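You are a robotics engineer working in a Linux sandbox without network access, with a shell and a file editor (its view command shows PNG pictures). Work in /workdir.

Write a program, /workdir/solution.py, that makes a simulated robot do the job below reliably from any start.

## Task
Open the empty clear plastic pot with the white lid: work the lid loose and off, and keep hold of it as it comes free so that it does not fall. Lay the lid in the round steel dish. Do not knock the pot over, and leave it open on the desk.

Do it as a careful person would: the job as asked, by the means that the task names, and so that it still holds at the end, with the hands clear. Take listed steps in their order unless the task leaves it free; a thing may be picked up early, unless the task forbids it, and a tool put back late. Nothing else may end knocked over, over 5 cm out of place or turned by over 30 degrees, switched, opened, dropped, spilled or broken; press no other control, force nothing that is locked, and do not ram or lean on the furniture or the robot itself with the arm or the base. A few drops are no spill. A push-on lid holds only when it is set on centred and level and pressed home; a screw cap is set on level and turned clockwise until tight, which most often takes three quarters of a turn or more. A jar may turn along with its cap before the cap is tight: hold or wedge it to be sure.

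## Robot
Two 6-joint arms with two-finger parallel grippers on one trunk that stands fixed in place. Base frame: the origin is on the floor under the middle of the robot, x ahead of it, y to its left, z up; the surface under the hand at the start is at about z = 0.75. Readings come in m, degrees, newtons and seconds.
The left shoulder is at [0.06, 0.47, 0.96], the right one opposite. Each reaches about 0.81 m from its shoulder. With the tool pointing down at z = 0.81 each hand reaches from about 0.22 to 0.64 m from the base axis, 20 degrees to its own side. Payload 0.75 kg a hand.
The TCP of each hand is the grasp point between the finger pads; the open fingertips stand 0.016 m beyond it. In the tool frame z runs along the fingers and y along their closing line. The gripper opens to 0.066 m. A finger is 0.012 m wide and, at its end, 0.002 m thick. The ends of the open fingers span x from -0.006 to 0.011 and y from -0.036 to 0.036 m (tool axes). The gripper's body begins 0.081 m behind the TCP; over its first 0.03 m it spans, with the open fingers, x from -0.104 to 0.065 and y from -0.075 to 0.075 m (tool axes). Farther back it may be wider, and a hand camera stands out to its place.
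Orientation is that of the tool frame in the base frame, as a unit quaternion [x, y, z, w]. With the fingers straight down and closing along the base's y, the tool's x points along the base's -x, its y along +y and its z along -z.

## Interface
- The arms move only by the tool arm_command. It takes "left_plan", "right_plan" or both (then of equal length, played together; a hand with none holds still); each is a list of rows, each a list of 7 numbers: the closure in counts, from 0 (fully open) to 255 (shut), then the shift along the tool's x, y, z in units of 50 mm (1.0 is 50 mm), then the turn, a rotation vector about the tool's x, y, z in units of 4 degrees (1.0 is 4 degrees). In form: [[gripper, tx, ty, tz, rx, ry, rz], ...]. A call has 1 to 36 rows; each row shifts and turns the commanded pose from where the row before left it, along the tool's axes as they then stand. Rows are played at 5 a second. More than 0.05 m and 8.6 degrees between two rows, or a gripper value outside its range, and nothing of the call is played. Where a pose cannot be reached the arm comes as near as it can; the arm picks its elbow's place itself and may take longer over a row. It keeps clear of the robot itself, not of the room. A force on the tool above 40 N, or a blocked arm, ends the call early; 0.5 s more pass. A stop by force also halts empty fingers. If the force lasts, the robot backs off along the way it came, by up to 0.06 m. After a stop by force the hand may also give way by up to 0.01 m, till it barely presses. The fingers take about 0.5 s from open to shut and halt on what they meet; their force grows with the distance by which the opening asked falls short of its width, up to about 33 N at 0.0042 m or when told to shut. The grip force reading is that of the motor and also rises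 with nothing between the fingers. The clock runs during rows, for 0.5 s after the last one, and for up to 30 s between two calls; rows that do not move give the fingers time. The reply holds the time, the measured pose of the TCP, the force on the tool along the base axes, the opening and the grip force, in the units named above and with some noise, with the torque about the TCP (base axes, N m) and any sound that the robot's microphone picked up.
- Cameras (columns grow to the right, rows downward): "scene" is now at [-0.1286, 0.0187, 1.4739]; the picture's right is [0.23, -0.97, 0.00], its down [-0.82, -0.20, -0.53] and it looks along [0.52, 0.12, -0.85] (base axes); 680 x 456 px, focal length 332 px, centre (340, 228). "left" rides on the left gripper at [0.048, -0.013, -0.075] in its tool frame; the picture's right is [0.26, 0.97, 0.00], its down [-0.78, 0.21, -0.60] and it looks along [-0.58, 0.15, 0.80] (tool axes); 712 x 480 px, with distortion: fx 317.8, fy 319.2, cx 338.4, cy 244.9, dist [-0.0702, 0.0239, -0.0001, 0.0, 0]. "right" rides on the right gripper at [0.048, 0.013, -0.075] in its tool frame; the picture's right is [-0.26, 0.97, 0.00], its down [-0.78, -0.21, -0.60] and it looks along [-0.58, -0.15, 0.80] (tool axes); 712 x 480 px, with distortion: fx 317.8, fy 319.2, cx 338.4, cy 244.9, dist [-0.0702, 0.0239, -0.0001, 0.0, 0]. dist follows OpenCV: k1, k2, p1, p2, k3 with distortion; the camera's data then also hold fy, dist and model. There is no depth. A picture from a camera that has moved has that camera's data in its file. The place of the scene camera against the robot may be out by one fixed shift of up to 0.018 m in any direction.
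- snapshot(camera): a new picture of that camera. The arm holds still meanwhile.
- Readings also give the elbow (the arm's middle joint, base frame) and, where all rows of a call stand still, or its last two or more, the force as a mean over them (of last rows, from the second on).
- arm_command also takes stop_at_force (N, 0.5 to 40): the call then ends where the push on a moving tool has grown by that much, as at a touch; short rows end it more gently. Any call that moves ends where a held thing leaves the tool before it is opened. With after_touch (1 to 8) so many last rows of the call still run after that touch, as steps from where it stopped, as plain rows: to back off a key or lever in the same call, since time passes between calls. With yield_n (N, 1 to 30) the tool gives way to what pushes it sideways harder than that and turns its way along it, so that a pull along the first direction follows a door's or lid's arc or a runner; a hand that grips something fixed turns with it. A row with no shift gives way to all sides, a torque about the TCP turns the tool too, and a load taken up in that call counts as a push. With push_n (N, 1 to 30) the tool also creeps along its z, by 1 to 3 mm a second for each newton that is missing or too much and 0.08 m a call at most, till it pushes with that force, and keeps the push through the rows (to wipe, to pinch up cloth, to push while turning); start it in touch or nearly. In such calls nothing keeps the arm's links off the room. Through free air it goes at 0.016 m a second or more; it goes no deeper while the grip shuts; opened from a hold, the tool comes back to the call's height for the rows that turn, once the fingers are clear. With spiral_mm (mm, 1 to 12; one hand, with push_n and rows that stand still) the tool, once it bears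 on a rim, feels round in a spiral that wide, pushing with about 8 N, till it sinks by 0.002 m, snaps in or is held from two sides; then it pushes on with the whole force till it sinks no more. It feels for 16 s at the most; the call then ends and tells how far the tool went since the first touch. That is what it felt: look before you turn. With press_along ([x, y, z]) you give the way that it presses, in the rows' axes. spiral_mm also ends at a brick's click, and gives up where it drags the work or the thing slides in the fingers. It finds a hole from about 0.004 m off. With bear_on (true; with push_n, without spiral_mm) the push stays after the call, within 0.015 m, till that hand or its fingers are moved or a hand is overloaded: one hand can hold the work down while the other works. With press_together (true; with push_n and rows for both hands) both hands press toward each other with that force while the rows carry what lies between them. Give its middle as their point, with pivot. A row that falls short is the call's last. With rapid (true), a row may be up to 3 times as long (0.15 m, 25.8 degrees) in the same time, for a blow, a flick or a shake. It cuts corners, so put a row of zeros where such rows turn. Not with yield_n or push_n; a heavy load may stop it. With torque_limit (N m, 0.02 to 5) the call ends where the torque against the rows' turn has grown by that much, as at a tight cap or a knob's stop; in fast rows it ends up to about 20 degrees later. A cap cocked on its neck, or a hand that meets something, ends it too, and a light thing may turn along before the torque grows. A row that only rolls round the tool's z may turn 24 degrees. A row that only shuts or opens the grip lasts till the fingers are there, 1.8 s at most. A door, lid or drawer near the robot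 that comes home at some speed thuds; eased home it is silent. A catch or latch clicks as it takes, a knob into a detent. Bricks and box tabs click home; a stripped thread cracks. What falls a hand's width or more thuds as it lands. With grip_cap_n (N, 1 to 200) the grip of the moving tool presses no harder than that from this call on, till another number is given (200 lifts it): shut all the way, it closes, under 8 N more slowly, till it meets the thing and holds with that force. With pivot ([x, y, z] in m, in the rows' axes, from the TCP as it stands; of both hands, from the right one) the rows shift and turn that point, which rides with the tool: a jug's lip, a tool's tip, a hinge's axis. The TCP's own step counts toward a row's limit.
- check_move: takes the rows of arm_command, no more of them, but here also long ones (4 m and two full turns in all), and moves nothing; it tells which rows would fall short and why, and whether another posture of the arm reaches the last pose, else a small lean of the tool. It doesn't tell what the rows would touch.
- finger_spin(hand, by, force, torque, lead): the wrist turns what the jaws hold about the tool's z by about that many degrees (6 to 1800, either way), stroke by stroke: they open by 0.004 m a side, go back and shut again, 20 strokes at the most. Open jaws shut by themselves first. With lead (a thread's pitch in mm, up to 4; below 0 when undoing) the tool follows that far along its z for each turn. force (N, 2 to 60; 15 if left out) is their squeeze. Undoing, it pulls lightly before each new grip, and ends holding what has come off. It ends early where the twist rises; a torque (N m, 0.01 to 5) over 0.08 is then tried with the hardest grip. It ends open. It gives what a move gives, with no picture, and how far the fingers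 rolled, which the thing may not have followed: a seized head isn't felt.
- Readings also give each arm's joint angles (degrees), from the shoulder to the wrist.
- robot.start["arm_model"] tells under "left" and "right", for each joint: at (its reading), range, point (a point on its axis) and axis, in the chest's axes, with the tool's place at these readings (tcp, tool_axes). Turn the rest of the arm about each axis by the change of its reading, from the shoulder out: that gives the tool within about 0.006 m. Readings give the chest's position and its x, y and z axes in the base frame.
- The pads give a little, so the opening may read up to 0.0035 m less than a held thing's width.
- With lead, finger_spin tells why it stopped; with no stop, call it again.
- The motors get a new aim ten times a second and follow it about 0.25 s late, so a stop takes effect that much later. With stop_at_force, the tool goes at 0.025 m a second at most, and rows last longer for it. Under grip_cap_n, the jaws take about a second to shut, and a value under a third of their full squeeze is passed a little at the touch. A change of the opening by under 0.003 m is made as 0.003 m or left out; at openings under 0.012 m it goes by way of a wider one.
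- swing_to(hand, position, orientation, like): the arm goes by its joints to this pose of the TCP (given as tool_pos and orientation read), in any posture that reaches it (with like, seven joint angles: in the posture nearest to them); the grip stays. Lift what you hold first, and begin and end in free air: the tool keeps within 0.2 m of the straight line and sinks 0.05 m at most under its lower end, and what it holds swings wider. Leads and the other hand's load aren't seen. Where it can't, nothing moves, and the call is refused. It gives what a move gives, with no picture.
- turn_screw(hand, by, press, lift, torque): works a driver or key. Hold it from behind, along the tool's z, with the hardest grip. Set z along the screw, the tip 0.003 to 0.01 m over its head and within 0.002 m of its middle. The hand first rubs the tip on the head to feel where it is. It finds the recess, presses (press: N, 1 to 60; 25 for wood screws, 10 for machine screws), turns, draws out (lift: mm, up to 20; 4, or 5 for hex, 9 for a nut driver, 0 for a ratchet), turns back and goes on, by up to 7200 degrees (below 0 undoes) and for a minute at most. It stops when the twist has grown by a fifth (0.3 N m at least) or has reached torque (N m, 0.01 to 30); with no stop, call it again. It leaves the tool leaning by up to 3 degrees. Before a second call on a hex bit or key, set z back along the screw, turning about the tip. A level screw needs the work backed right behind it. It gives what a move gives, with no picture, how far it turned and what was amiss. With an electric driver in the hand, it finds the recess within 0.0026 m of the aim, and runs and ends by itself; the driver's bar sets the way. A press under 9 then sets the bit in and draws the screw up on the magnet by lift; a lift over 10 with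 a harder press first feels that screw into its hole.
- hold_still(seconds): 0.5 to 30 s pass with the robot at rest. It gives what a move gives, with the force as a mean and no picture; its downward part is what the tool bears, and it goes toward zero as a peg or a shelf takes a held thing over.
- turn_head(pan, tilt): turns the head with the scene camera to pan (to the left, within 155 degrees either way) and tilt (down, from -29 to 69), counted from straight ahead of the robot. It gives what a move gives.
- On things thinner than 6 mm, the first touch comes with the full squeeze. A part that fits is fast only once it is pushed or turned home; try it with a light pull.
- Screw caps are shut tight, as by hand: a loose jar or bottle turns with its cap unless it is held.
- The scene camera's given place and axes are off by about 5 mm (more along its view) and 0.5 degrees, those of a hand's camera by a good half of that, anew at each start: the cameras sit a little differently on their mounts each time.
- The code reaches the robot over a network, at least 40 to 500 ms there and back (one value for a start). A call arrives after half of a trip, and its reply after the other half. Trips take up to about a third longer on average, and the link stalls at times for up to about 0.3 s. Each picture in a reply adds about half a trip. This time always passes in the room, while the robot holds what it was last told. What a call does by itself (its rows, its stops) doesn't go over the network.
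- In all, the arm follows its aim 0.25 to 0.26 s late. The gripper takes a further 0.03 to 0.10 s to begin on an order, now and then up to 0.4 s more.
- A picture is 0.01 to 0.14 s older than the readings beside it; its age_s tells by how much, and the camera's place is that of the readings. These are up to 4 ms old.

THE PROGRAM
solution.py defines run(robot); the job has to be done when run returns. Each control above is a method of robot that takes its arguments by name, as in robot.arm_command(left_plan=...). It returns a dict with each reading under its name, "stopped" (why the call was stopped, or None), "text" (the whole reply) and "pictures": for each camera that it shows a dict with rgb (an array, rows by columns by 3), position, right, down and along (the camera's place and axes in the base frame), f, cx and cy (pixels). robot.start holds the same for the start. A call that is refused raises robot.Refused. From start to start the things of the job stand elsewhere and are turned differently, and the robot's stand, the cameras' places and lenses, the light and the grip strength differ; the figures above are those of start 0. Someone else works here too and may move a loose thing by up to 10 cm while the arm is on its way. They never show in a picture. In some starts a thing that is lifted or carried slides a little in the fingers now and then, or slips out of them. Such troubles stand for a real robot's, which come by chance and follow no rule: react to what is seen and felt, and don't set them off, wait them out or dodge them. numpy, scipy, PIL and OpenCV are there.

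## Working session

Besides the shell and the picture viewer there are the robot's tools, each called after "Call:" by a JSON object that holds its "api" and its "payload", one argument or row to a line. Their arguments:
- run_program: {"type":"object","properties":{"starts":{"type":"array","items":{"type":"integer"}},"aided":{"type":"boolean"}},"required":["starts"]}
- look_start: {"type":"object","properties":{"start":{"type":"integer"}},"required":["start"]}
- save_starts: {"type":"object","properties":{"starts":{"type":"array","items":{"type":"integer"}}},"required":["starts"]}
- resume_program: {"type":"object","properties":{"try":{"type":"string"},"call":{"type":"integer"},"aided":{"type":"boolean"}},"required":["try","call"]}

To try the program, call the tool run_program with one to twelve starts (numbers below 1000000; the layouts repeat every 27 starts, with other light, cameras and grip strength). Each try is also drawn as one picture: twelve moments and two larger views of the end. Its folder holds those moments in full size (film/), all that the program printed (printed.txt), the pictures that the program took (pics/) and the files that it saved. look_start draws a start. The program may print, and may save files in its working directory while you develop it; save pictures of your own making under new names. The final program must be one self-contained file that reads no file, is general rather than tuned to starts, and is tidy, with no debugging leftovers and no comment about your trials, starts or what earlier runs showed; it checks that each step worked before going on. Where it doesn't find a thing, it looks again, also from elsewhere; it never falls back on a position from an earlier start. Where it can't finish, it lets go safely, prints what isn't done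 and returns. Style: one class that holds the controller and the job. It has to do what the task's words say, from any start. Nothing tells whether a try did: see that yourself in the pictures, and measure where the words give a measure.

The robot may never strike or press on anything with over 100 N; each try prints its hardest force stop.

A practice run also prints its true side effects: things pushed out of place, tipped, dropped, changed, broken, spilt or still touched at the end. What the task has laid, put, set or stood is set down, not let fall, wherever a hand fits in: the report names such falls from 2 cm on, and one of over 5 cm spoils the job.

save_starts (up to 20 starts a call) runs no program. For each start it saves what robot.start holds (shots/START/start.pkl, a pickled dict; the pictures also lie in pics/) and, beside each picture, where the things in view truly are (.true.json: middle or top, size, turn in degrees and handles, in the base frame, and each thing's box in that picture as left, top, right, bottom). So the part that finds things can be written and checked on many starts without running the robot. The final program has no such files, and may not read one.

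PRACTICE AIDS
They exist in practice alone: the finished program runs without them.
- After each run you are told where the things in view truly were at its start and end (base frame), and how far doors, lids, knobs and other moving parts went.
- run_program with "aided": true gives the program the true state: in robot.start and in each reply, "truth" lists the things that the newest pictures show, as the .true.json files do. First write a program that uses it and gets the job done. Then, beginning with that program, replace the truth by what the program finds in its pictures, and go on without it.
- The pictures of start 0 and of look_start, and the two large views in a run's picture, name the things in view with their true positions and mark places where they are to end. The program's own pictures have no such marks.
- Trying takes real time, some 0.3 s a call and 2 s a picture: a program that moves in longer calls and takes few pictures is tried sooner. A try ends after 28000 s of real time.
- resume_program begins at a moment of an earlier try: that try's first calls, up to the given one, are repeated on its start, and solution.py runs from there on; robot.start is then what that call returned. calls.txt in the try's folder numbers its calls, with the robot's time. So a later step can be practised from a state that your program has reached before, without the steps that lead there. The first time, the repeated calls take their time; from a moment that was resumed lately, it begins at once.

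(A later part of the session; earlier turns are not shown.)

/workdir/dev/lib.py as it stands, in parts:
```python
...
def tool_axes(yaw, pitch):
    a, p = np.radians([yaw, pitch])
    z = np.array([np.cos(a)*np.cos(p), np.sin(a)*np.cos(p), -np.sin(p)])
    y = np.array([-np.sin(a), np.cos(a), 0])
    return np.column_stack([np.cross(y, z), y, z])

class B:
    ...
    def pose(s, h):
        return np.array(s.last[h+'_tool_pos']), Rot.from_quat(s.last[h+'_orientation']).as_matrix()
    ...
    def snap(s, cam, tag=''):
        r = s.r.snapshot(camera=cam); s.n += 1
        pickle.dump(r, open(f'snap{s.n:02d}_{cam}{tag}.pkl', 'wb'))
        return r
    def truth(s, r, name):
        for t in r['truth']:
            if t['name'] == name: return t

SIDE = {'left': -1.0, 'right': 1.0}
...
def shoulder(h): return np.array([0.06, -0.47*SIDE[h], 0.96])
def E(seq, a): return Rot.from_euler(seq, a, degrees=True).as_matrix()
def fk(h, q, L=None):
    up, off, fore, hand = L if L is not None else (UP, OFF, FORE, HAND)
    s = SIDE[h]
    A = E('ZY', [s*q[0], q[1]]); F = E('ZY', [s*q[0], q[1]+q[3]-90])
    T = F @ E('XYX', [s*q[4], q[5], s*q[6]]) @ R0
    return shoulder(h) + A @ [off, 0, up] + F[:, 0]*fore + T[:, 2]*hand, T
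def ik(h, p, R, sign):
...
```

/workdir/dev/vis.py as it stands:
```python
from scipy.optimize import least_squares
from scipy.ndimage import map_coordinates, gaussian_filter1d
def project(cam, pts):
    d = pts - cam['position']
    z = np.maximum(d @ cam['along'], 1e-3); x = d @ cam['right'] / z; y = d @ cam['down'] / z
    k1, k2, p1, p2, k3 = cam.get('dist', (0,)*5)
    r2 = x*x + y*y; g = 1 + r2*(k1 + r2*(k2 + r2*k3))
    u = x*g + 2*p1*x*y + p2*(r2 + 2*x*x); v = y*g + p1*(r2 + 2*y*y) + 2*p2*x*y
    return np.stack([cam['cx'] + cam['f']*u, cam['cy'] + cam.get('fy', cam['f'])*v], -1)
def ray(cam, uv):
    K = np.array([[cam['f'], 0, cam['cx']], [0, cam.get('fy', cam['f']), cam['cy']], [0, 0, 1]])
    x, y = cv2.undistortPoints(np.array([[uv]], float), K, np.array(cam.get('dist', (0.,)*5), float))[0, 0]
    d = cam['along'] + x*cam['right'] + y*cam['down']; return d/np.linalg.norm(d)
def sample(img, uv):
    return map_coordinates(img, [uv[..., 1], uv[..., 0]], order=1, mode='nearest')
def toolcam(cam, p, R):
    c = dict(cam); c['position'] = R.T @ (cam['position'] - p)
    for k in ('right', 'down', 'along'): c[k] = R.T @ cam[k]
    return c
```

View /tmp/a.png

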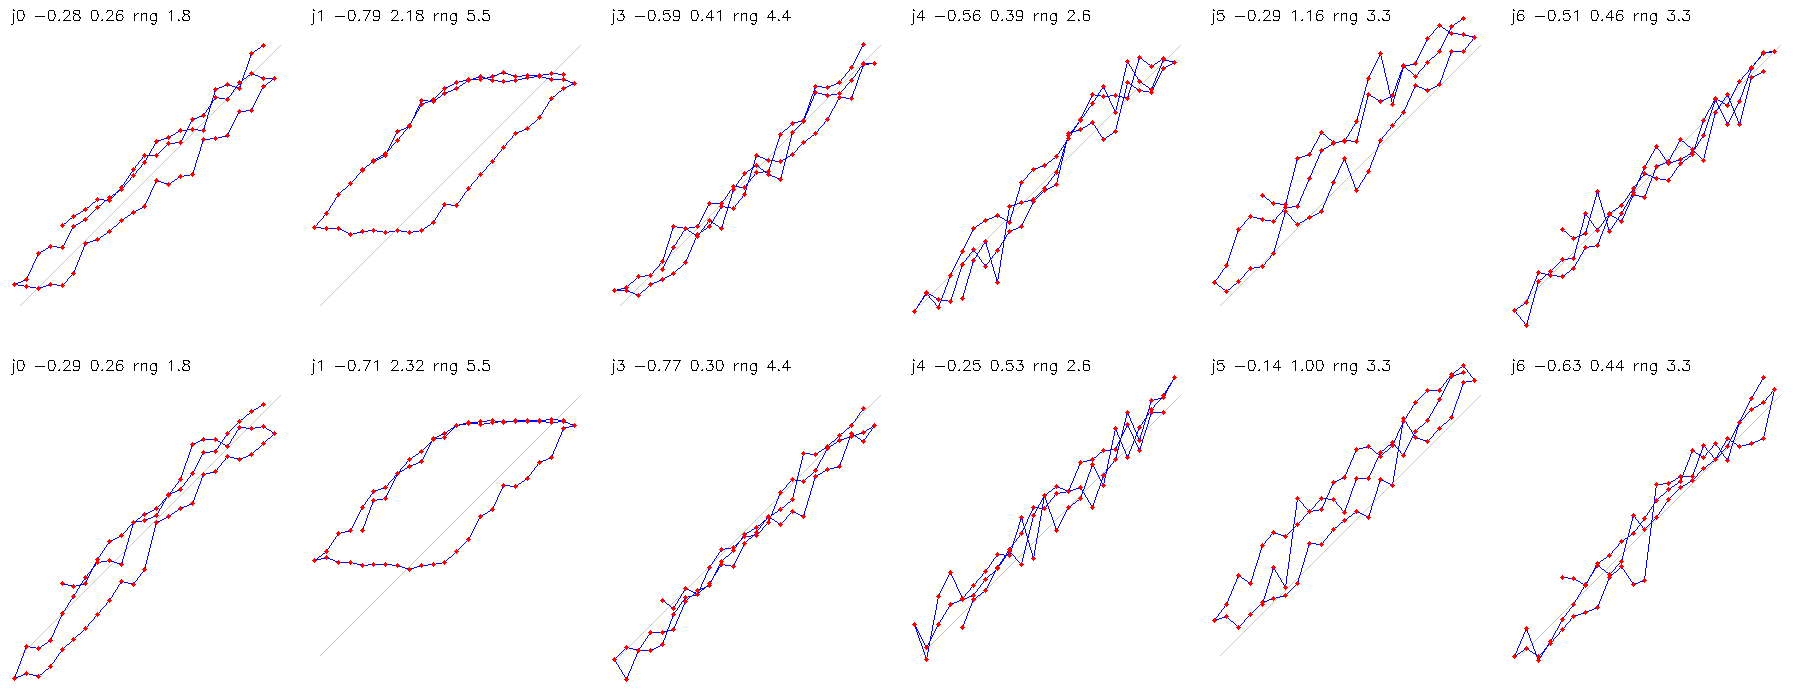

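```bash
cd /workdir; python3 - <<'EOF'
exec(open('dev/lib.py').read())
for s in (23,5):
    L=pickle.load(open(f'runs/007_start{s}/log.pkl','rb'))
    o=[]
    for qc,q,F in L:
        pc,Rc=fk('right',qc);p,R=fk('right',q); A=E('Z',q[0])
        o.append([*(A.T@(p-pc)*1000),*np.degrees(A.T@Rot.from_matrix(R@Rc.T).as_rotvec()),*(A.T@F)])
    np.set_printoptions(linewidth=400)
    print(np.array(o).T[:,10:48].round(1))
EOF
```

```text
[[ -1.2  -2.2  -1.9  -1.9  -0.4  -1.3  -1.9  -0.8  -1.1  -1.5  -0.5  -0.7   0.4   1.2   0.9   1.6   1.7   0.5   0.4   0.6   0.3   0.6   0.1  -0.    1.    1.1   1.4   1.3   1.    1.7   1.2   1.3   0.2   1.   -0.6  -1.1  -1.9  -2.5]
 [  2.    2.1   2.    1.4   1.9   2.1   2.6   1.7   2.5   2.3   1.7   2.    1.   -0.4  -1.3  -1.8  -1.6  -0.8  -1.5  -1.5  -1.9  -1.7  -2.   -1.4  -1.6  -1.9  -2.7  -1.7  -2.5  -2.3  -2.   -2.9  -1.8  -2.3  -0.9  -0.1   0.8   1.2]
 [-20.7 -22.8 -23.8 -23.  -20.6 -21.8 -24.4 -22.5 -22.5 -24.  -21.8 -22.3 -17.2 -12.5  -8.5  -5.   -1.9   0.5   1.3   5.1   6.6   8.7   6.7   7.4   8.2   8.7   8.9   8.3   7.7   9.6   8.6   7.8   6.1   8.6   3.6   1.   -2.3  -5.6]
 [  0.1   0.2   0.1  -0.    0.    0.1   0.1   0.    0.   -0.1   0.   -0.   -0.2  -0.1  -0.2   0.   -0.   -0.1  -0.3  -0.1  -0.2  -0.1  -0.   -0.2   0.1   0.   -0.   -0.2  -0.1   0.1  -0.   -0.1  -0.   -0.1   0.1  -0.1  -0.    0.2]
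 [  2.3   2.6   2.7   2.6   2.1   2.4   2.7   2.5   2.6   2.8   2.4   2.4   1.6   1.1   0.8   0.3   0.    0.1  -0.2  -0.6  -0.7  -0.8  -0.5  -0.9  -1.   -0.9  -0.9  -0.8  -0.6  -1.   -0.9  -0.7  -0.5  -0.8  -0.    0.3   0.8   1.1]
 [  0.4   0.2   0.4   0.2   0.4   0.3   0.4   0.3   0.4   0.3   0.3   0.3   0.4  -0.   -0.   -0.2  -0.1  -0.2  -0.   -0.1  -0.1  -0.1  -0.2  -0.   -0.   -0.   -0.   -0.1  -0.2  -0.2  -0.2  -0.2  -0.2  -0.1  -0.1   0.1   0.4   0.4]
 [ 18.8   8.8   2.7   7.4  18.8  13.2   5.3  10.5  10.2   2.5  14.3   8.5  13.1   7.9  14.6  12.6  10.   -4.1  -1.7  -2.4 -10.6  -0.4  -7.9  -2.7  -2.3  -2.6  -0.7  -3.9  -7.    1.5   1.6  -3.9 -10.2   2.9  -9.5 -17.   -5.8  -7.9]
 [  0.8  -0.6   0.1   0.3   1.2   0.2   0.2   0.7  -0.   -0.3   0.7   0.2   0.7  -0.2  -0.6  -1.1   0.3  -1.    0.2  -0.5  -0.5  -0.1  -1.2  -1.    0.5   0.1  -0.6  -0.4  -1.1   0.3   0.1  -0.3  -0.5  -1.6  -0.2   1.1  -0.9   0.5]
 [ -0.2  -4.3  -6.   -5.4  -1.1  -3.5  -5.7  -3.2  -4.   -5.8  -1.9  -4.7  -0.8  -2.2   2.6   2.1   2.3  -0.4   0.6   1.7  -0.3   3.9   0.9   3.6   2.7   3.3   2.9   1.9   2.4   4.7   3.2   1.7   0.2   6.    0.7  -1.1   0.3  -1.6]]
[[ -0.5  -1.2  -1.3  -0.4  -0.7  -0.6   0.1  -0.3   0.1   0.1  -0.2   0.3   2.1   1.7   2.1   2.1   1.2   1.1   1.5   0.4   0.4   1.1   0.6   0.6   1.    1.4   2.2   1.1   0.6   1.5   2.2   0.9   1.3   1.7  -0.1  -1.   -1.6  -2.4]
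 [  1.7   1.3   0.5   1.    2.1   1.7   1.2   0.8   0.4   0.5   0.2  -0.3  -1.6  -2.6  -2.5  -2.3  -2.7  -2.7  -2.6  -2.   -2.2  -2.4  -1.9  -0.5  -0.9  -1.   -1.   -0.2   0.1  -0.9  -1.4  -1.8  -1.6  -1.6  -0.3   0.6   0.8   1.4]
 [-20.9 -23.5 -23.5 -23.1 -23.5 -23.2 -23.4 -23.5 -21.7 -23.5 -23.7 -24.2 -18.  -15.5 -11.4  -7.2  -6.8  -4.5  -0.5   2.5   3.8   8.    9.1   9.1   8.9   8.2   9.7   7.3   8.    9.4   9.5   8.5   6.5   8.3   3.7   0.3  -3.5  -7. ]
 [  0.4   0.    0.3   0.1   0.3   0.2   0.2   0.1   0.4   0.2   0.1   0.4   0.   -0.    0.1   0.   -0.1  -0.1  -0.1   0.1  -0.2  -0.   -0.    0.1   0.1   0.1   0.2   0.1   0.3  -0.    0.    0.    0.    0.3   0.2   0.4   0.1   0.3]
 [  2.1   2.6   2.7   2.5   2.7   2.6   2.7   2.7   2.3   2.7   2.6   2.6   1.8   1.4   1.    0.6   0.5   0.3  -0.2  -0.1  -0.4  -0.8  -0.9  -0.8  -0.9  -0.7  -1.1  -0.4  -0.6  -0.9  -1.   -0.8  -0.5  -0.7   0.    0.5   0.8   1.2]
 [  0.    0.    0.1   0.3   0.1   0.2   0.2   0.2   0.1   0.3  -0.1  -0.1  -0.1  -0.1  -0.1  -0.1  -0.1  -0.1   0.   -0.1  -0.    0.1   0.2  -0.3  -0.3  -0.2  -0.2  -0.1  -0.1  -0.1  -0.   -0.    0.1  -0.3  -0.1  -0.1   0.1   0.3]
 [ 17.8   6.4   1.6   0.5   5.7   1.4   1.8  13.1  16.1   2.7   3.4   2.   17.   16.2   8.9   5.4   4.4   1.5   4.8  -3.7  -0.9  -3.3   0.9   1.2  -5.1  -4.    1.4  -4.2  -2.1   1.6   0.9  -1.6  -9.6  -5.   -2.9 -17.7  -8.1 -10. ]
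 [  0.4   0.9   0.7  -0.1   0.1   0.6  -0.1   0.5   0.7   0.5   0.2   0.7  -0.2  -0.4  -1.   -0.5  -0.5  -0.4  -0.8  -0.6  -0.9   1.5   0.3  -0.8  -0.5  -0.8   0.3  -0.2   1.1  -0.8   1.4  -1.1   0.4  -1.   -0.1   1.   -0.4   0.9]
 [ -2.7  -6.1  -8.5  -8.2  -5.4  -8.5  -7.3  -3.3  -1.8  -8.8  -6.2  -7.7  -1.    0.2  -0.8  -0.9  -0.6   0.4   1.9   0.1   2.    2.5   4.8   4.5   2.4   3.3   3.9   2.7   3.5   4.4   4.7   4.3   1.6   2.    1.5  -2.8  -0.1  -3.3]]
```

```bash
cd /workdir; cat >> dev/vis.py <<'EOF'

LID_R, LID_H = 0.0305, 0.009
FINGER = np.array([[-0.0186, 0.0376, -0.03], [-0.0019, 0.0328, 0.0159], [0.0082, 0.0332, 0.0168], [0.013, 0.0465, -0.01]])
def unit(v): return v/np.linalg.norm(v, axis=-1, keepdims=True)
def grid(*axes): return np.stack(np.meshgrid(*axes, indexing='ij'), -1).reshape(-1, len(axes))
def whiteness(cam, blur):
    im = cv2.GaussianBlur(cam['rgb'].astype('float32'), (0, 0), blur)
    lo, hi = im.min(2), im.max(2)
    return np.maximum(lo - 0.5*(hi - lo), 0)
def lid_outline(cam, c, n, k=24):
    e = cam['position'] - c; h = e @ n; a = e - h*n; d = np.linalg.norm(a); a = a/d; b = np.cross(n, a)
    lim = np.arccos(min(LID_R/d, 0.99)); s = (np.arange(k) + .5)/k; up = (np.arange(3) + .5)/3 - .5
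    top = lim + s*(2*np.pi - 2*lim) if h > LID_H/2 else lim - 2*lim*s
    t = np.concatenate([-lim + 2*lim*s, [lim]*3, top, [-lim]*3])[:, None]
    z = np.concatenate([[-.5]*k, up, [.5]*k, -up])[:, None]*LID_H
    along = np.concatenate([[1]*k, [0]*3, [1 if h > LID_H/2 else -1]*k, [0]*3])[:, None]
    rise = np.concatenate([[0]*k, [1]*3, [0]*k, [-1]*3])[:, None]
    P = c + LID_R*(np.cos(t)*a + np.sin(t)*b) + z*n
    uv = project(cam, P)
    T = unit(project(cam, P + 1e-4*(along*(np.cos(t)*b - np.sin(t)*a) + rise*n)) - uv)
    return uv, np.column_stack([-T[:, 1], T[:, 0]])
def inside(img, uv, m=3):
    return (uv[..., 0] > m) & (uv[..., 1] > m) & (uv[..., 0] < img.shape[1]-m-1) & (uv[..., 1] < img.shape[0]-m-1)
def find_lid(cam, c, n, span=70, tiltw=1.0):
    W = np.log(whiteness(cam, 1.5) + 25)
    best = (-9,)
    sh = grid(*[np.arange(-span, span+1, 3.)]*2)
    for sc in 1.04**np.arange(-6, 7):
        ci = cam['position'] + (c - cam['position'])*sc
        uv, N = lid_outline(cam, ci, n); Q = uv + sh[:, None]
        s = (np.clip(sample(W, Q - 4*N) - sample(W, Q + 4*N), -.5, .8)*inside(W, Q)).mean(1)
        i = s.argmax()
        if s[i] > best[0]: best = (s[i], ci, sh[i])
    _, ci, d = best
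    r = ray(cam, project(cam, ci) + d); c = cam['position'] + r*((ci - cam['position']) @ cam['along'])/(r @ cam['along'])
    W = whiteness(cam, 0.8)
    x = np.zeros(5); u = unit(np.cross(n, cam['along'])); v = np.cross(n, u)
    un = lambda x: (c + x[:3]*1e-3, unit(n + np.radians(x[3])*u + np.radians(x[4])*v))
    for rng in (9, 6, 4, 3):
        uv, N = lid_outline(cam, *un(x), 48); s = np.arange(-rng-2, rng+2.01, .25)
        g = -gaussian_filter1d(sample(W, uv[:, None] + N[:, None]*s[:, None]), 3, order=1, axis=1)[:, 8:-8]*4
        T = uv + N*s[8:-8][g.argmax(1)][:, None]; w = np.clip(g.max(1)/12, 0, 1)*inside(W, uv)
        def res(x): return np.concatenate([w*((lid_outline(cam, *un(x), 48)[0] - T)*N).sum(1), x[3:]*0.15*tiltw])
        x = least_squares(res, x, loss='cauchy', f_scale=rng/4).x
    e = np.abs(((lid_outline(cam, *un(x), 48)[0] - T)*N).sum(1))
    return (*un(x), np.mean((e < 1.5) & (w > .5)), best[0])
def finger_edges(tc, offs):
    P = []; D = []
    for s in (1, -1):
        Q = FINGER*[1, s, 1]
        for a, b, n in zip(Q[:-1], Q[1:], (20, 8, 16)):
            P.append(a + (b-a)*np.linspace(.12, .88, n)[:, None]); D.append(np.tile(b-a, (n, 1)))
    P = np.vstack(P); D = np.vstack(D)
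    T = unit(project(tc, P + D*.01) - project(tc, P))
    return project(tc, P - offs[:, None]), np.column_stack([-T[:, 1], T[:, 0]])
def calibrate(tcs):
    G = [np.sqrt(cv2.GaussianBlur(c['rgb'].astype('float32').mean(2), (0, 0), 1.0) + 5) for c in tcs]
    best = np.zeros(3)
    for st, k, gap in ((0.001, 8, 2.5), (0.0003, 5, 1.5), (0.0001, 4, 1.0)):
        offs = best + grid(*[np.arange(-k, k+1)*st]*3)
        P, N = finger_edges(tcs[-1], offs)
        s = sum(np.tanh(np.abs(sample(g, P + N*gap) - sample(g, P - N*gap))/1.5).mean(1) for g in G)
        best = offs[s.argmax()]
    return best
EOF
cat > /tmp/t.py <<'EOF'
exec(open('dev/lib.py').read()); exec(open('dev/vis.py').read())
import glob,time
out=[]
for f in sorted(glob.glob('runs/004_start1/snap*.pkl')):
    r=pickle.load(open(f,'rb')); (h,cam),=r['pictures'].items()
    if h=='scene': continue
    t=time.time(); c0=np.array([0.424,0.022,0.8305])
    c,n,q,s=find_lid(cam,c0,np.array([0,0,1.]))
    print(f,((c-c0)*1000).round(1),np.degrees(n[:2]).round(1),round(q,2),round(s,2),round(time.time()-t,2))
    im=cv2.resize(cam['rgb'][...,::-1],None,fx=2,fy=2); uv,N=lid_outline(cam,c,n)
    for p,nn in zip(uv,N): cv2.line(im,tuple(((p+.5)*2).astype(int)),tuple(((p+.5+nn*3)*2).astype(int)),(0,255,0))
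    out.append(cv2.getRectSubPix(im,(440,340),tuple(uv.mean(0)*2))[::-1,::-1])
cv2.imwrite('/tmp/a.png',np.vstack([np.hstack(out[:4]),np.hstack(out[4:8])]))
EOF
python3 /tmp/t.py
```

```text
runs/004_start1/snap01_left.pkl [-3.2 -0.3  2.2] [ 6.6 -4.4] 0.74 0.6 0.25
runs/004_start1/snap02_left.pkl [23.4 13.5  3.2] [ 0.5 -0. ] 0.99 0.76 0.22
runs/004_start1/snap03_left.pkl [23.2 14.3  1.2] [ 0.1 -0.7] 0.96 0.71 0.22
runs/004_start1/snap04_left.pkl [24.1 14.3 -0.1] [ 0.1 -0.9] 0.89 0.59 0.22
runs/004_start1/snap05_left.pkl [28.2  7.3  4.6] [0.8 1.5] 0.87 0.57 0.23
runs/004_start1/snap07_right.pkl [0.7 6.2 7.5] [ 1.8 -1.3] 1.0 0.77 0.21
runs/004_start1/snap08_right.pkl [1.8 4.9 6.5] [ 1.5 -1.6] 0.99 0.76 0.2
runs/004_start1/snap09_left.pkl [31.3  4.1  6.4] [1.  2.8] 0.83 0.55 0.22
```

View /tmp/a.png

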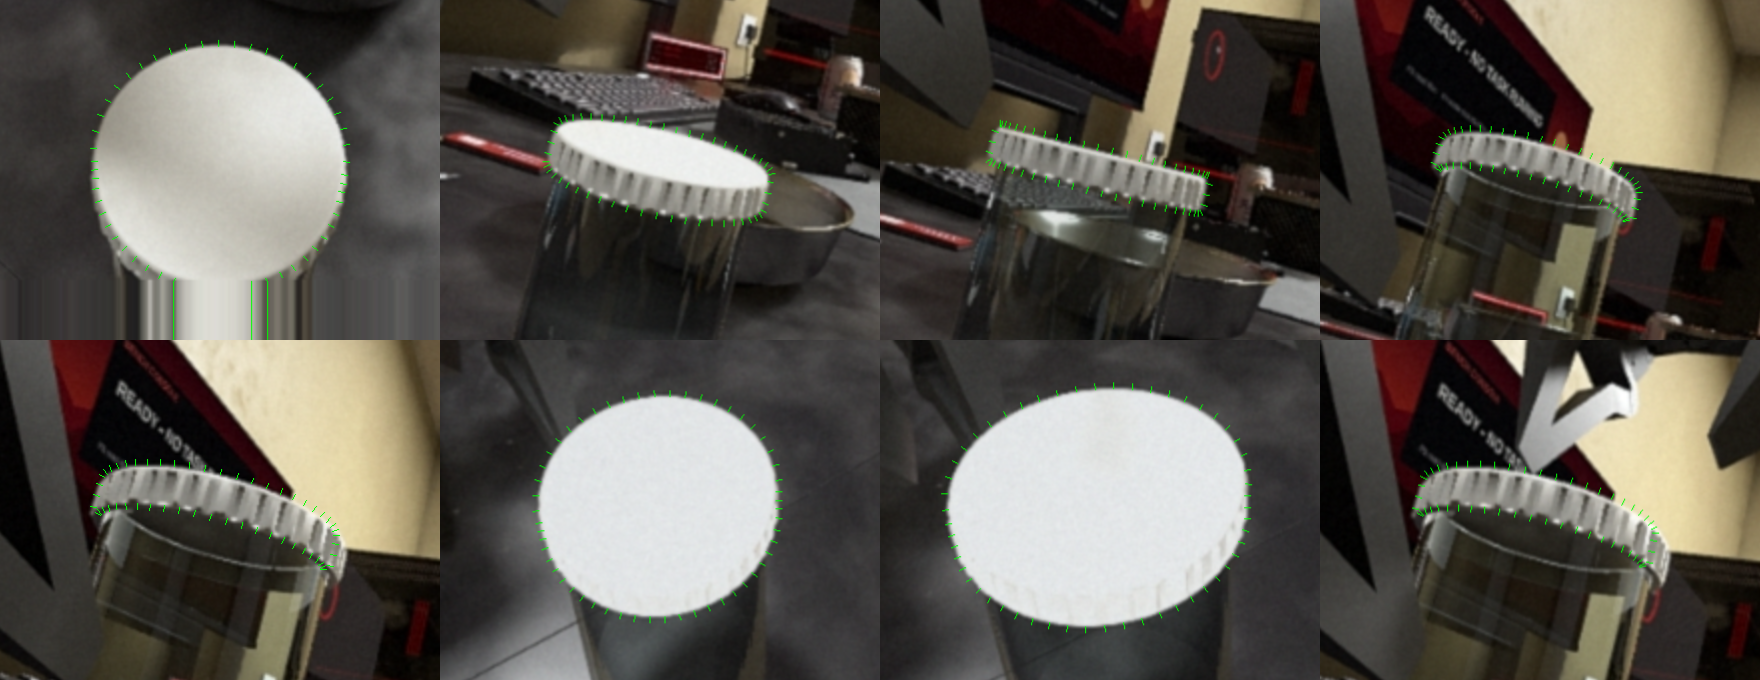

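```bash
cd /workdir; cat > dev/ctl.py <<'EOF'

Z = np.array([0, 0, 1.])
def tilt_to(n): return Rot.from_rotvec(np.cross(Z, n)).as_matrix()
class C(B):
    def __init__(s, robot):
        super().__init__(robot)
        s.edge = {h: np.array([[0.15, 2.0, 0, 0.3], [-0.15, -0.3, 0, -0.3]]) for h in SIDE}
        s.tcs = {h: [toolcam(robot.start['pictures'][h], *s.pose(h))] if h in robot.start['pictures'] else [] for h in SIDE}
        s.off = {h: np.zeros(3) for h in SIDE}
    def sign(s, h): return np.sign(s.last[h+'_joint angles'][5])
    def send(s, h, poses, **kw):
        rows = []
        for p, R in poses: rows += s.rows(h, p, R, 0.045, 8)
        for i in range(0, len(rows), 36):
            s.last = s.r.arm_command(**{h+'_plan': rows[i:i+36]}, **kw)
            if s.last['stopped']:
                print(s.last['text']); s.cmd[h] = s.pose(h); break
    def go(s, h, p, R, step=0.015, tag='go', **kw):
        p0, R0_ = s.pose(h); sg = s.sign(h); p = np.array(p, float)
        rv = Rot.from_matrix(R @ R0_.T).as_rotvec()
        n = int(np.ceil(max(np.linalg.norm(p-p0)/step, np.degrees(np.linalg.norm(rv))/4))) + 1
        q0 = ref = ik(h, p0, R0_, sg); lag = q0 - ik(h, *s.cmd[h], sg); way = np.zeros(4); poses = []
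        for t in np.arange(1, n+1)/n:
            t = (1 - np.cos(np.pi*t))/2
            q = ik(h, p0 + (p-p0)*t, Rot.from_rotvec(rv*t).as_matrix() @ R0_, sg)
            mv = np.abs(q-ref)[:4] > 0.08
            way = np.where(mv, np.sign(q-ref)[:4], way); ref = ref.copy(); ref[:4] = np.where(mv, q[:4], ref[:4])
            lag[:4] = np.where(way > 0, s.edge[h][1], np.where(way < 0, s.edge[h][0], lag[:4]))
            poses.append(fk(h, q - lag))
        s.send(h, poses + poses[-1:], **kw)
        got = (ik(h, *s.pose(h), sg) - ik(h, *s.cmd[h], sg))[:4]
        e = s.edge[h]
        for j in (0, 1, 3):
            if way[j] > 0: e[1, j] = got[j]; e[0, j] = max(e[0, j], got[j])
            if way[j] < 0: e[0, j] = got[j]; e[1, j] = min(e[1, j], got[j])
        pm, Rm = s.pose(h); L = s.last
        print(tag, h, L['clock'], 'p', pm, 'err', ((pm-p)*1000).round(1), np.degrees(Rot.from_matrix(Rm@R.T).as_rotvec()).round(1), 'way', way[[0,1,3]], 'lag', got[[0,1,3]].round(2), 'F', L[h+'_contact_force'], 'op', L[h+'_opening'])
        return pm - p
    def settle(s, h, p, R, tol=0.002, **kw):
        for i in range(4):
            if np.linalg.norm(s.go(h, p, R, **kw)) < tol: break
    def look(s, h):
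        r = s.snap(h); cam = dict(r['pictures'][h]); s.tr = r.get('truth')
        if s.last[h+'_opening'] > 0.065 and len(s.tcs[h]) < 4:
            s.tcs[h].append(toolcam(cam, *s.pose(h))); s.off[h] = calibrate(s.tcs[h]); print('cal', s.off[h]*1000)
        cam['position'] = cam['position'] + s.pose(h)[1] @ s.off[h]
        return cam
    def lid(s, h, c, n, span=70):
        c, n, q, sc = find_lid(s.look(h), c, n, span)
        p, R = s.pose(h)
        print('  lid', h, c, np.degrees(n[:2]).round(1), 'q %.2f %.2f' % (q, sc), 'in tool', (R.T@(c-p)*1000).round(1))
        return c, n
    def close(s, h, g, **kw):
        s.grip[h] = g
        s.last = s.r.arm_command(**{h+'_plan': [[g, 0, 0, 0, 0, 0, 0]]*3}, **kw); s.state('grip')
    def state(s, tag):
        L = s.last
        print(tag, L['clock'], *[(L[h+'_tool_pos'], L[h+'_contact_force'], L[h+'_ft_torque'], L[h+'_opening'], L[h+'_grip_force']) for h in SIDE], L['stopped'], [v for k, v in L.items() if 'sound' in k or 'hear' in k])
        print('     ', [(t['centre'], t['yaw'], t['tilt']) for t in L.get('truth', []) if 'bud' in t['name']])
EOF
cat > dev/e5.py <<'EOF'
def run(robot):
    b = C(robot)
    c = np.array(b.truth(robot.start, 'bud pot lid')['centre']); c0 = c.copy()
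    robot.turn_head(pan=0, tilt=50)
    d = c - shoulder('left'); yl = np.degrees(np.arctan2(d[1], d[0])) - 20
    d = c - shoulder('right'); yr = np.degrees(np.arctan2(d[1], d[0])) + 20
    RL = tool_axes(yl, 25); ul = tool_axes(yl, 0)[:, 2]
    RR = tool_axes(yr, 60); ur = tool_axes(yr, 0)[:, 2]
    b.go('right', [0.35, -0.18, 1.0], RR)
    b.swing('left', c - ul*0.10 + Z*0.09, RL, -1)
    c, n = b.lid('left', c, Z)
    b.settle('left', c - ul*0.07 + Z*0.05, RL)
    c, n = b.lid('left', c, n, 20); RL = tilt_to(n) @ RL
    b.settle('left', c - ul*0.06 - Z*0.036, RL)
    c2, _ = b.lid('left', c, n, 20); c = c + RL[:, 1]*((c2-c) @ RL[:, 1])
    b.settle('left', c - ul*0.04 - Z*0.036, RL)
    c2, _ = b.lid('left', c, n, 20); c = c + RL[:, 1]*((c2-c) @ RL[:, 1])
    b.settle('left', c - Z*0.036, RL, step=0.005)
    b.lid('left', c, n, 20); b.state('in')
    b.close('left', 255, grip_cap_n=20)
    b.lid('left', c, n, 20)
    c = c0
    b.go('right', c - ur*0.03 + Z*0.09, RR)
    c, n = b.lid('right', c, Z)
    b.settle('right', c - ur*0.01 + Z*0.04, RR)
    c, n = b.lid('right', c, n, 20); RR = tilt_to(n) @ RR
    b.settle('right', c - RR[:, 2]*0.032, RR, tol=0.0015)
    c, n = b.lid('right', c, n, 20)
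    b.settle('right', c - RR[:, 2]*0.004, RR, step=0.004)
    b.lid('right', c, n, 20); b.state('in'); b.snap('scene')
    b.close('right', 255, grip_cap_n=20)
    b.lid('right', c, n, 20); b.snap('left')
    for i in range(22):
        b.send('right', [(b.cmd['right'][0] + Z*0.005, b.cmd['right'][1])]*2); b.state('pull')
    b.snap('right'); b.snap('left'); b.snap('scene')
EOF
cat dev/lib.py dev/vis.py dev/ctl.py dev/e5.py > solution.py
```

```text
(no output)
```

Call:
{"api": "run_program", "payload": {
  "starts": [1],
  "aided": true
}}

```text
start 1: the program ran to its end; ended at 80 s after 61 calls; force stops 0; side effects: bud pot is still touched; bud pot/cap is still touched; picture: runs/008_start1/film.png
truly, at the start (base frame, m): cotton bud pot middle [0.424, 0.022, 0.791], turned 53.0 degrees; dish top [0.477, -0.154, 0.764], turned -145.0 degrees; bud pot lid middle [0.424, 0.022, 0.831], turned 53.0 degrees; steel parts dish middle [0.477, -0.154, 0.771], turned -145.0 degrees; dust brush middle [0.592, 0.186, 0.755], turned -79.0 degrees; unscrew key middle [0.619, -0.003, 0.77], slid to -0.0 (shut 0.0, open 0.002); tighten key middle [0.615, -0.024, 0.77], slid to -0.0 (shut 0.0, open 0.002); electric screwdriver middle [0.621, 0.009, 0.759], turned -99.0 degrees; screwdriver bit middle [0.607, -0.077, 0.759], turned to 0.0 degrees (shut 0.0, open 360.0); paste spreader middle [0.675, 0.17, 0.754], turned -106.0 degrees; red solid state drive middle [0.65, -0.165, 0.753], turned 104.0 degrees; spare memory module middle [0.655, 0.29, 0.752], turned -109.0 degrees
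truly, at the end (base frame, m): cotton bud pot middle [0.427, 0.021, 0.791], turned 55.0 degrees; dish top [0.477, -0.154, 0.764], turned -145.0 degrees; bud pot lid middle [0.417, 0.019, 0.891], turned 54.0 degrees; steel parts dish middle [0.477, -0.154, 0.771], turned -145.0 degrees; unscrew key middle [0.619, -0.003, 0.77], slid to -0.0 (shut 0.0, open 0.002); tighten key middle [0.615, -0.024, 0.77], slid to -0.0 (shut 0.0, open 0.002); electric screwdriver middle [0.621, 0.009, 0.759], turned -99.0 degrees; screwdriver bit middle [0.607, -0.077, 0.759], turned to 0.0 degrees (shut 0.0, open 360.0); dust brush middle [0.592, 0.186, 0.755], turned -79.0 degrees; red solid state drive middle [0.65, -0.165, 0.753], turned 104.0 degrees; paste spreader middle [0.675, 0.17, 0.754], turned -106.0 degrees; spare memory module middle [0.655, 0.29, 0.752], turned -109.0 degrees; drive dock middle [0.8, -0.11, 0.765], turned -90.0 degrees; memory tester middle [0.8, 0.15, 0.77], turned -90.0 degrees; returned memory module middle [0.635, 0.355, 0.752], turned -76.0 degrees; control key middle [0.685, -0.316, 0.77], slid to -0.0 (shut 0.0, open 0.003)
truly, parts that move: unscrew key slides from 0 (shut) to 2 (open) mm: -0 at the start, -0 to -0 on the way, -0 at the end; tighten key slides from 0 (shut) to 2 (open) mm: -0 at the start, -0 to -0 on the way, -0 at the end; screwdriver bit turns from 0 (shut) to 360 (open) degrees: 0 at the start, 0 to 0 on the way, 0 at the end; control key slides from 0 (shut) to 3 (open) mm: -0 at the start, -0 to -0 on the way, -0 at the end; short flex cable turns from -60 (shut) to 60 (open) degrees: -0 at the start, -0 to -0 on the way, -0 at the end; aerial lead turns from -60 (shut) to 60 (open) degrees: -0.1 at the start, -0.1 to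 -0.1 on the way, -0.1 at the end; menu key slides from 0 (shut) to 3 (open) mm: -0 at the start, -0 to -0 on the way, -0 at the end; test key slides from 0 (shut) to 2 (open) mm: -0 at the start, -0 to -0 on the way, -0 at the end
14, -0.02], 0.0538, 19.8) ([0.4185, 0.0131, 0.8515], [4.0, 0.0, -12.1], [0.31, -0.31, -0.11], 0.0595, 17.0) None []
      [([0.422, 0.017, 0.791], 54.0, 1), ([0.419, 0.014, 0.843], 54.0, 1)]
pull 69.6 ([0.444, 0.0246, 0.7962], [-4.1, -1.1, 4.1], [0.11, -0.13, -0.06], 0.0538, 20.1) ([0.4185, 0.013, 0.8539], [0.8, -2.2, -12.1], [0.29, -0.21, -0.1], 0.0595, 17.9) None []
      [([0.422, 0.017, 0.791], 54.0, 1), ([0.419, 0.014, 0.845], 53.0, 1)]
pull 70.7 ([0.448, 0.028, 0.7965], [-0.8, 0.8, 2.4], [-0.09, -0.1, -0.22], 0.0538, 19.5) ([0.4149, 0.0156, 0.8643], [-1.8, -1.5, -9.8], [0.17, -0.35, -0.05], 0.0595, 18.3) None []
      [([0.426, 0.021, 0.791], 55.0, 1), ([0.416, 0.017, 0.855], 54.0, 1)]
pull 71.9 ([0.4481, 0.028, 0.7964], [-1.1, -0.2, 3.2], [-0.03, -0.07, -0.14], 0.0538, 19.4) ([0.4148, 0.0163, 0.8688], [-1.4, -2.7, -10.1], [0.27, -0.28, -0.1], 0.0595, 17.5) None []
      [([0.426, 0.021, 0.791], 55.0, 1), ([0.416, 0.018, 0.86], 54.0, 2)]
pull 73.0 ([0.4482, 0.0281, 0.7964], [-0.6, -0.2, 2.8], [-0.02, -0.08, -0.13], 0.0538, 19.2) ([0.4147, 0.0164, 0.8736], [-1.5, -2.7, -10.2], [0.33, -0.2, -0.09], 0.0595, 17.4) None []
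      [([0.427, 0.021, 0.791], 55.0, 1), ([0.416, 0.018, 0.865], 54.0, 2)]
pull 74.2 ([0.4483, 0.0281, 0.7964], [-1.2, 0.7, 2.9], [-0.03, -0.07, -0.16], 0.0538, 19.4) ([0.4148, 0.017, 0.8785], [-0.1, -2.3, -9.5], [0.36, -0.23, -0.1], 0.0595, 17.9) None []
      [([0.427, 0.021, 0.791], 55.0, 1), ([0.416, 0.018, 0.869], 54.0, 2)]
pull 75.3 ([0.4483, 0.0282, 0.7964], [-0.9, -0.4, 3.4], [-0.03, -0.08, -0.16], 0.0538, 19.5) ([0.4147, 0.0169, 0.8822], [-0.9, -1.3, -10.3], [0.32, -0.24, -0.14], 0.0595, 17.5) None []
      [([0.427, 0.021, 0.791], 55.0, 1), ([0.416, 0.018, 0.873], 54.0, 2)]
pull 76.5 ([0.4484, 0.0282, 0.7963], [-0.8, 0.1, 3.1], [0.05, -0.06, -0.11], 0.0538, 19.7) ([0.4147, 0.017, 0.8883], [-1.5, -1.7, -9.4], [0.33, -0.26, -0.14], 0.0595, 18.0) None []
      [([0.427, 0.021, 0.791], 55.0, 1), ([0.416, 0.018, 0.879], 54.0, 2)]
pull 77.6 ([0.4485, 0.0283, 0.7963], [-0.8, 0.6, 3.9], [0.01, -0.11, -0.1], 0.0538, 19.1) ([0.4152, 0.0173, 0.8932], [-1.4, -2.4, -10.6], [0.32, -0.22, -0.12], 0.0595, 17.5) None []
      [([0.427, 0.021, 0.791], 55.0, 1), ([0.416, 0.019, 0.884], 54.0, 2)]
pull 78.8 ([0.4485, 0.0283, 0.7963], [-0.5, 1.2, 2.5], [0.0, -0.09, -0.08], 0.0538, 19.3) ([0.4153, 0.0175, 0.899], [-0.7, -2.3, -9.1], [0.32, -0.26, -0.11], 0.0595, 17.7) None []
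      [([0.427, 0.021, 0.791], 55.0, 0), ([0.417, 0.019, 0.89], 54.0, 2)]
```

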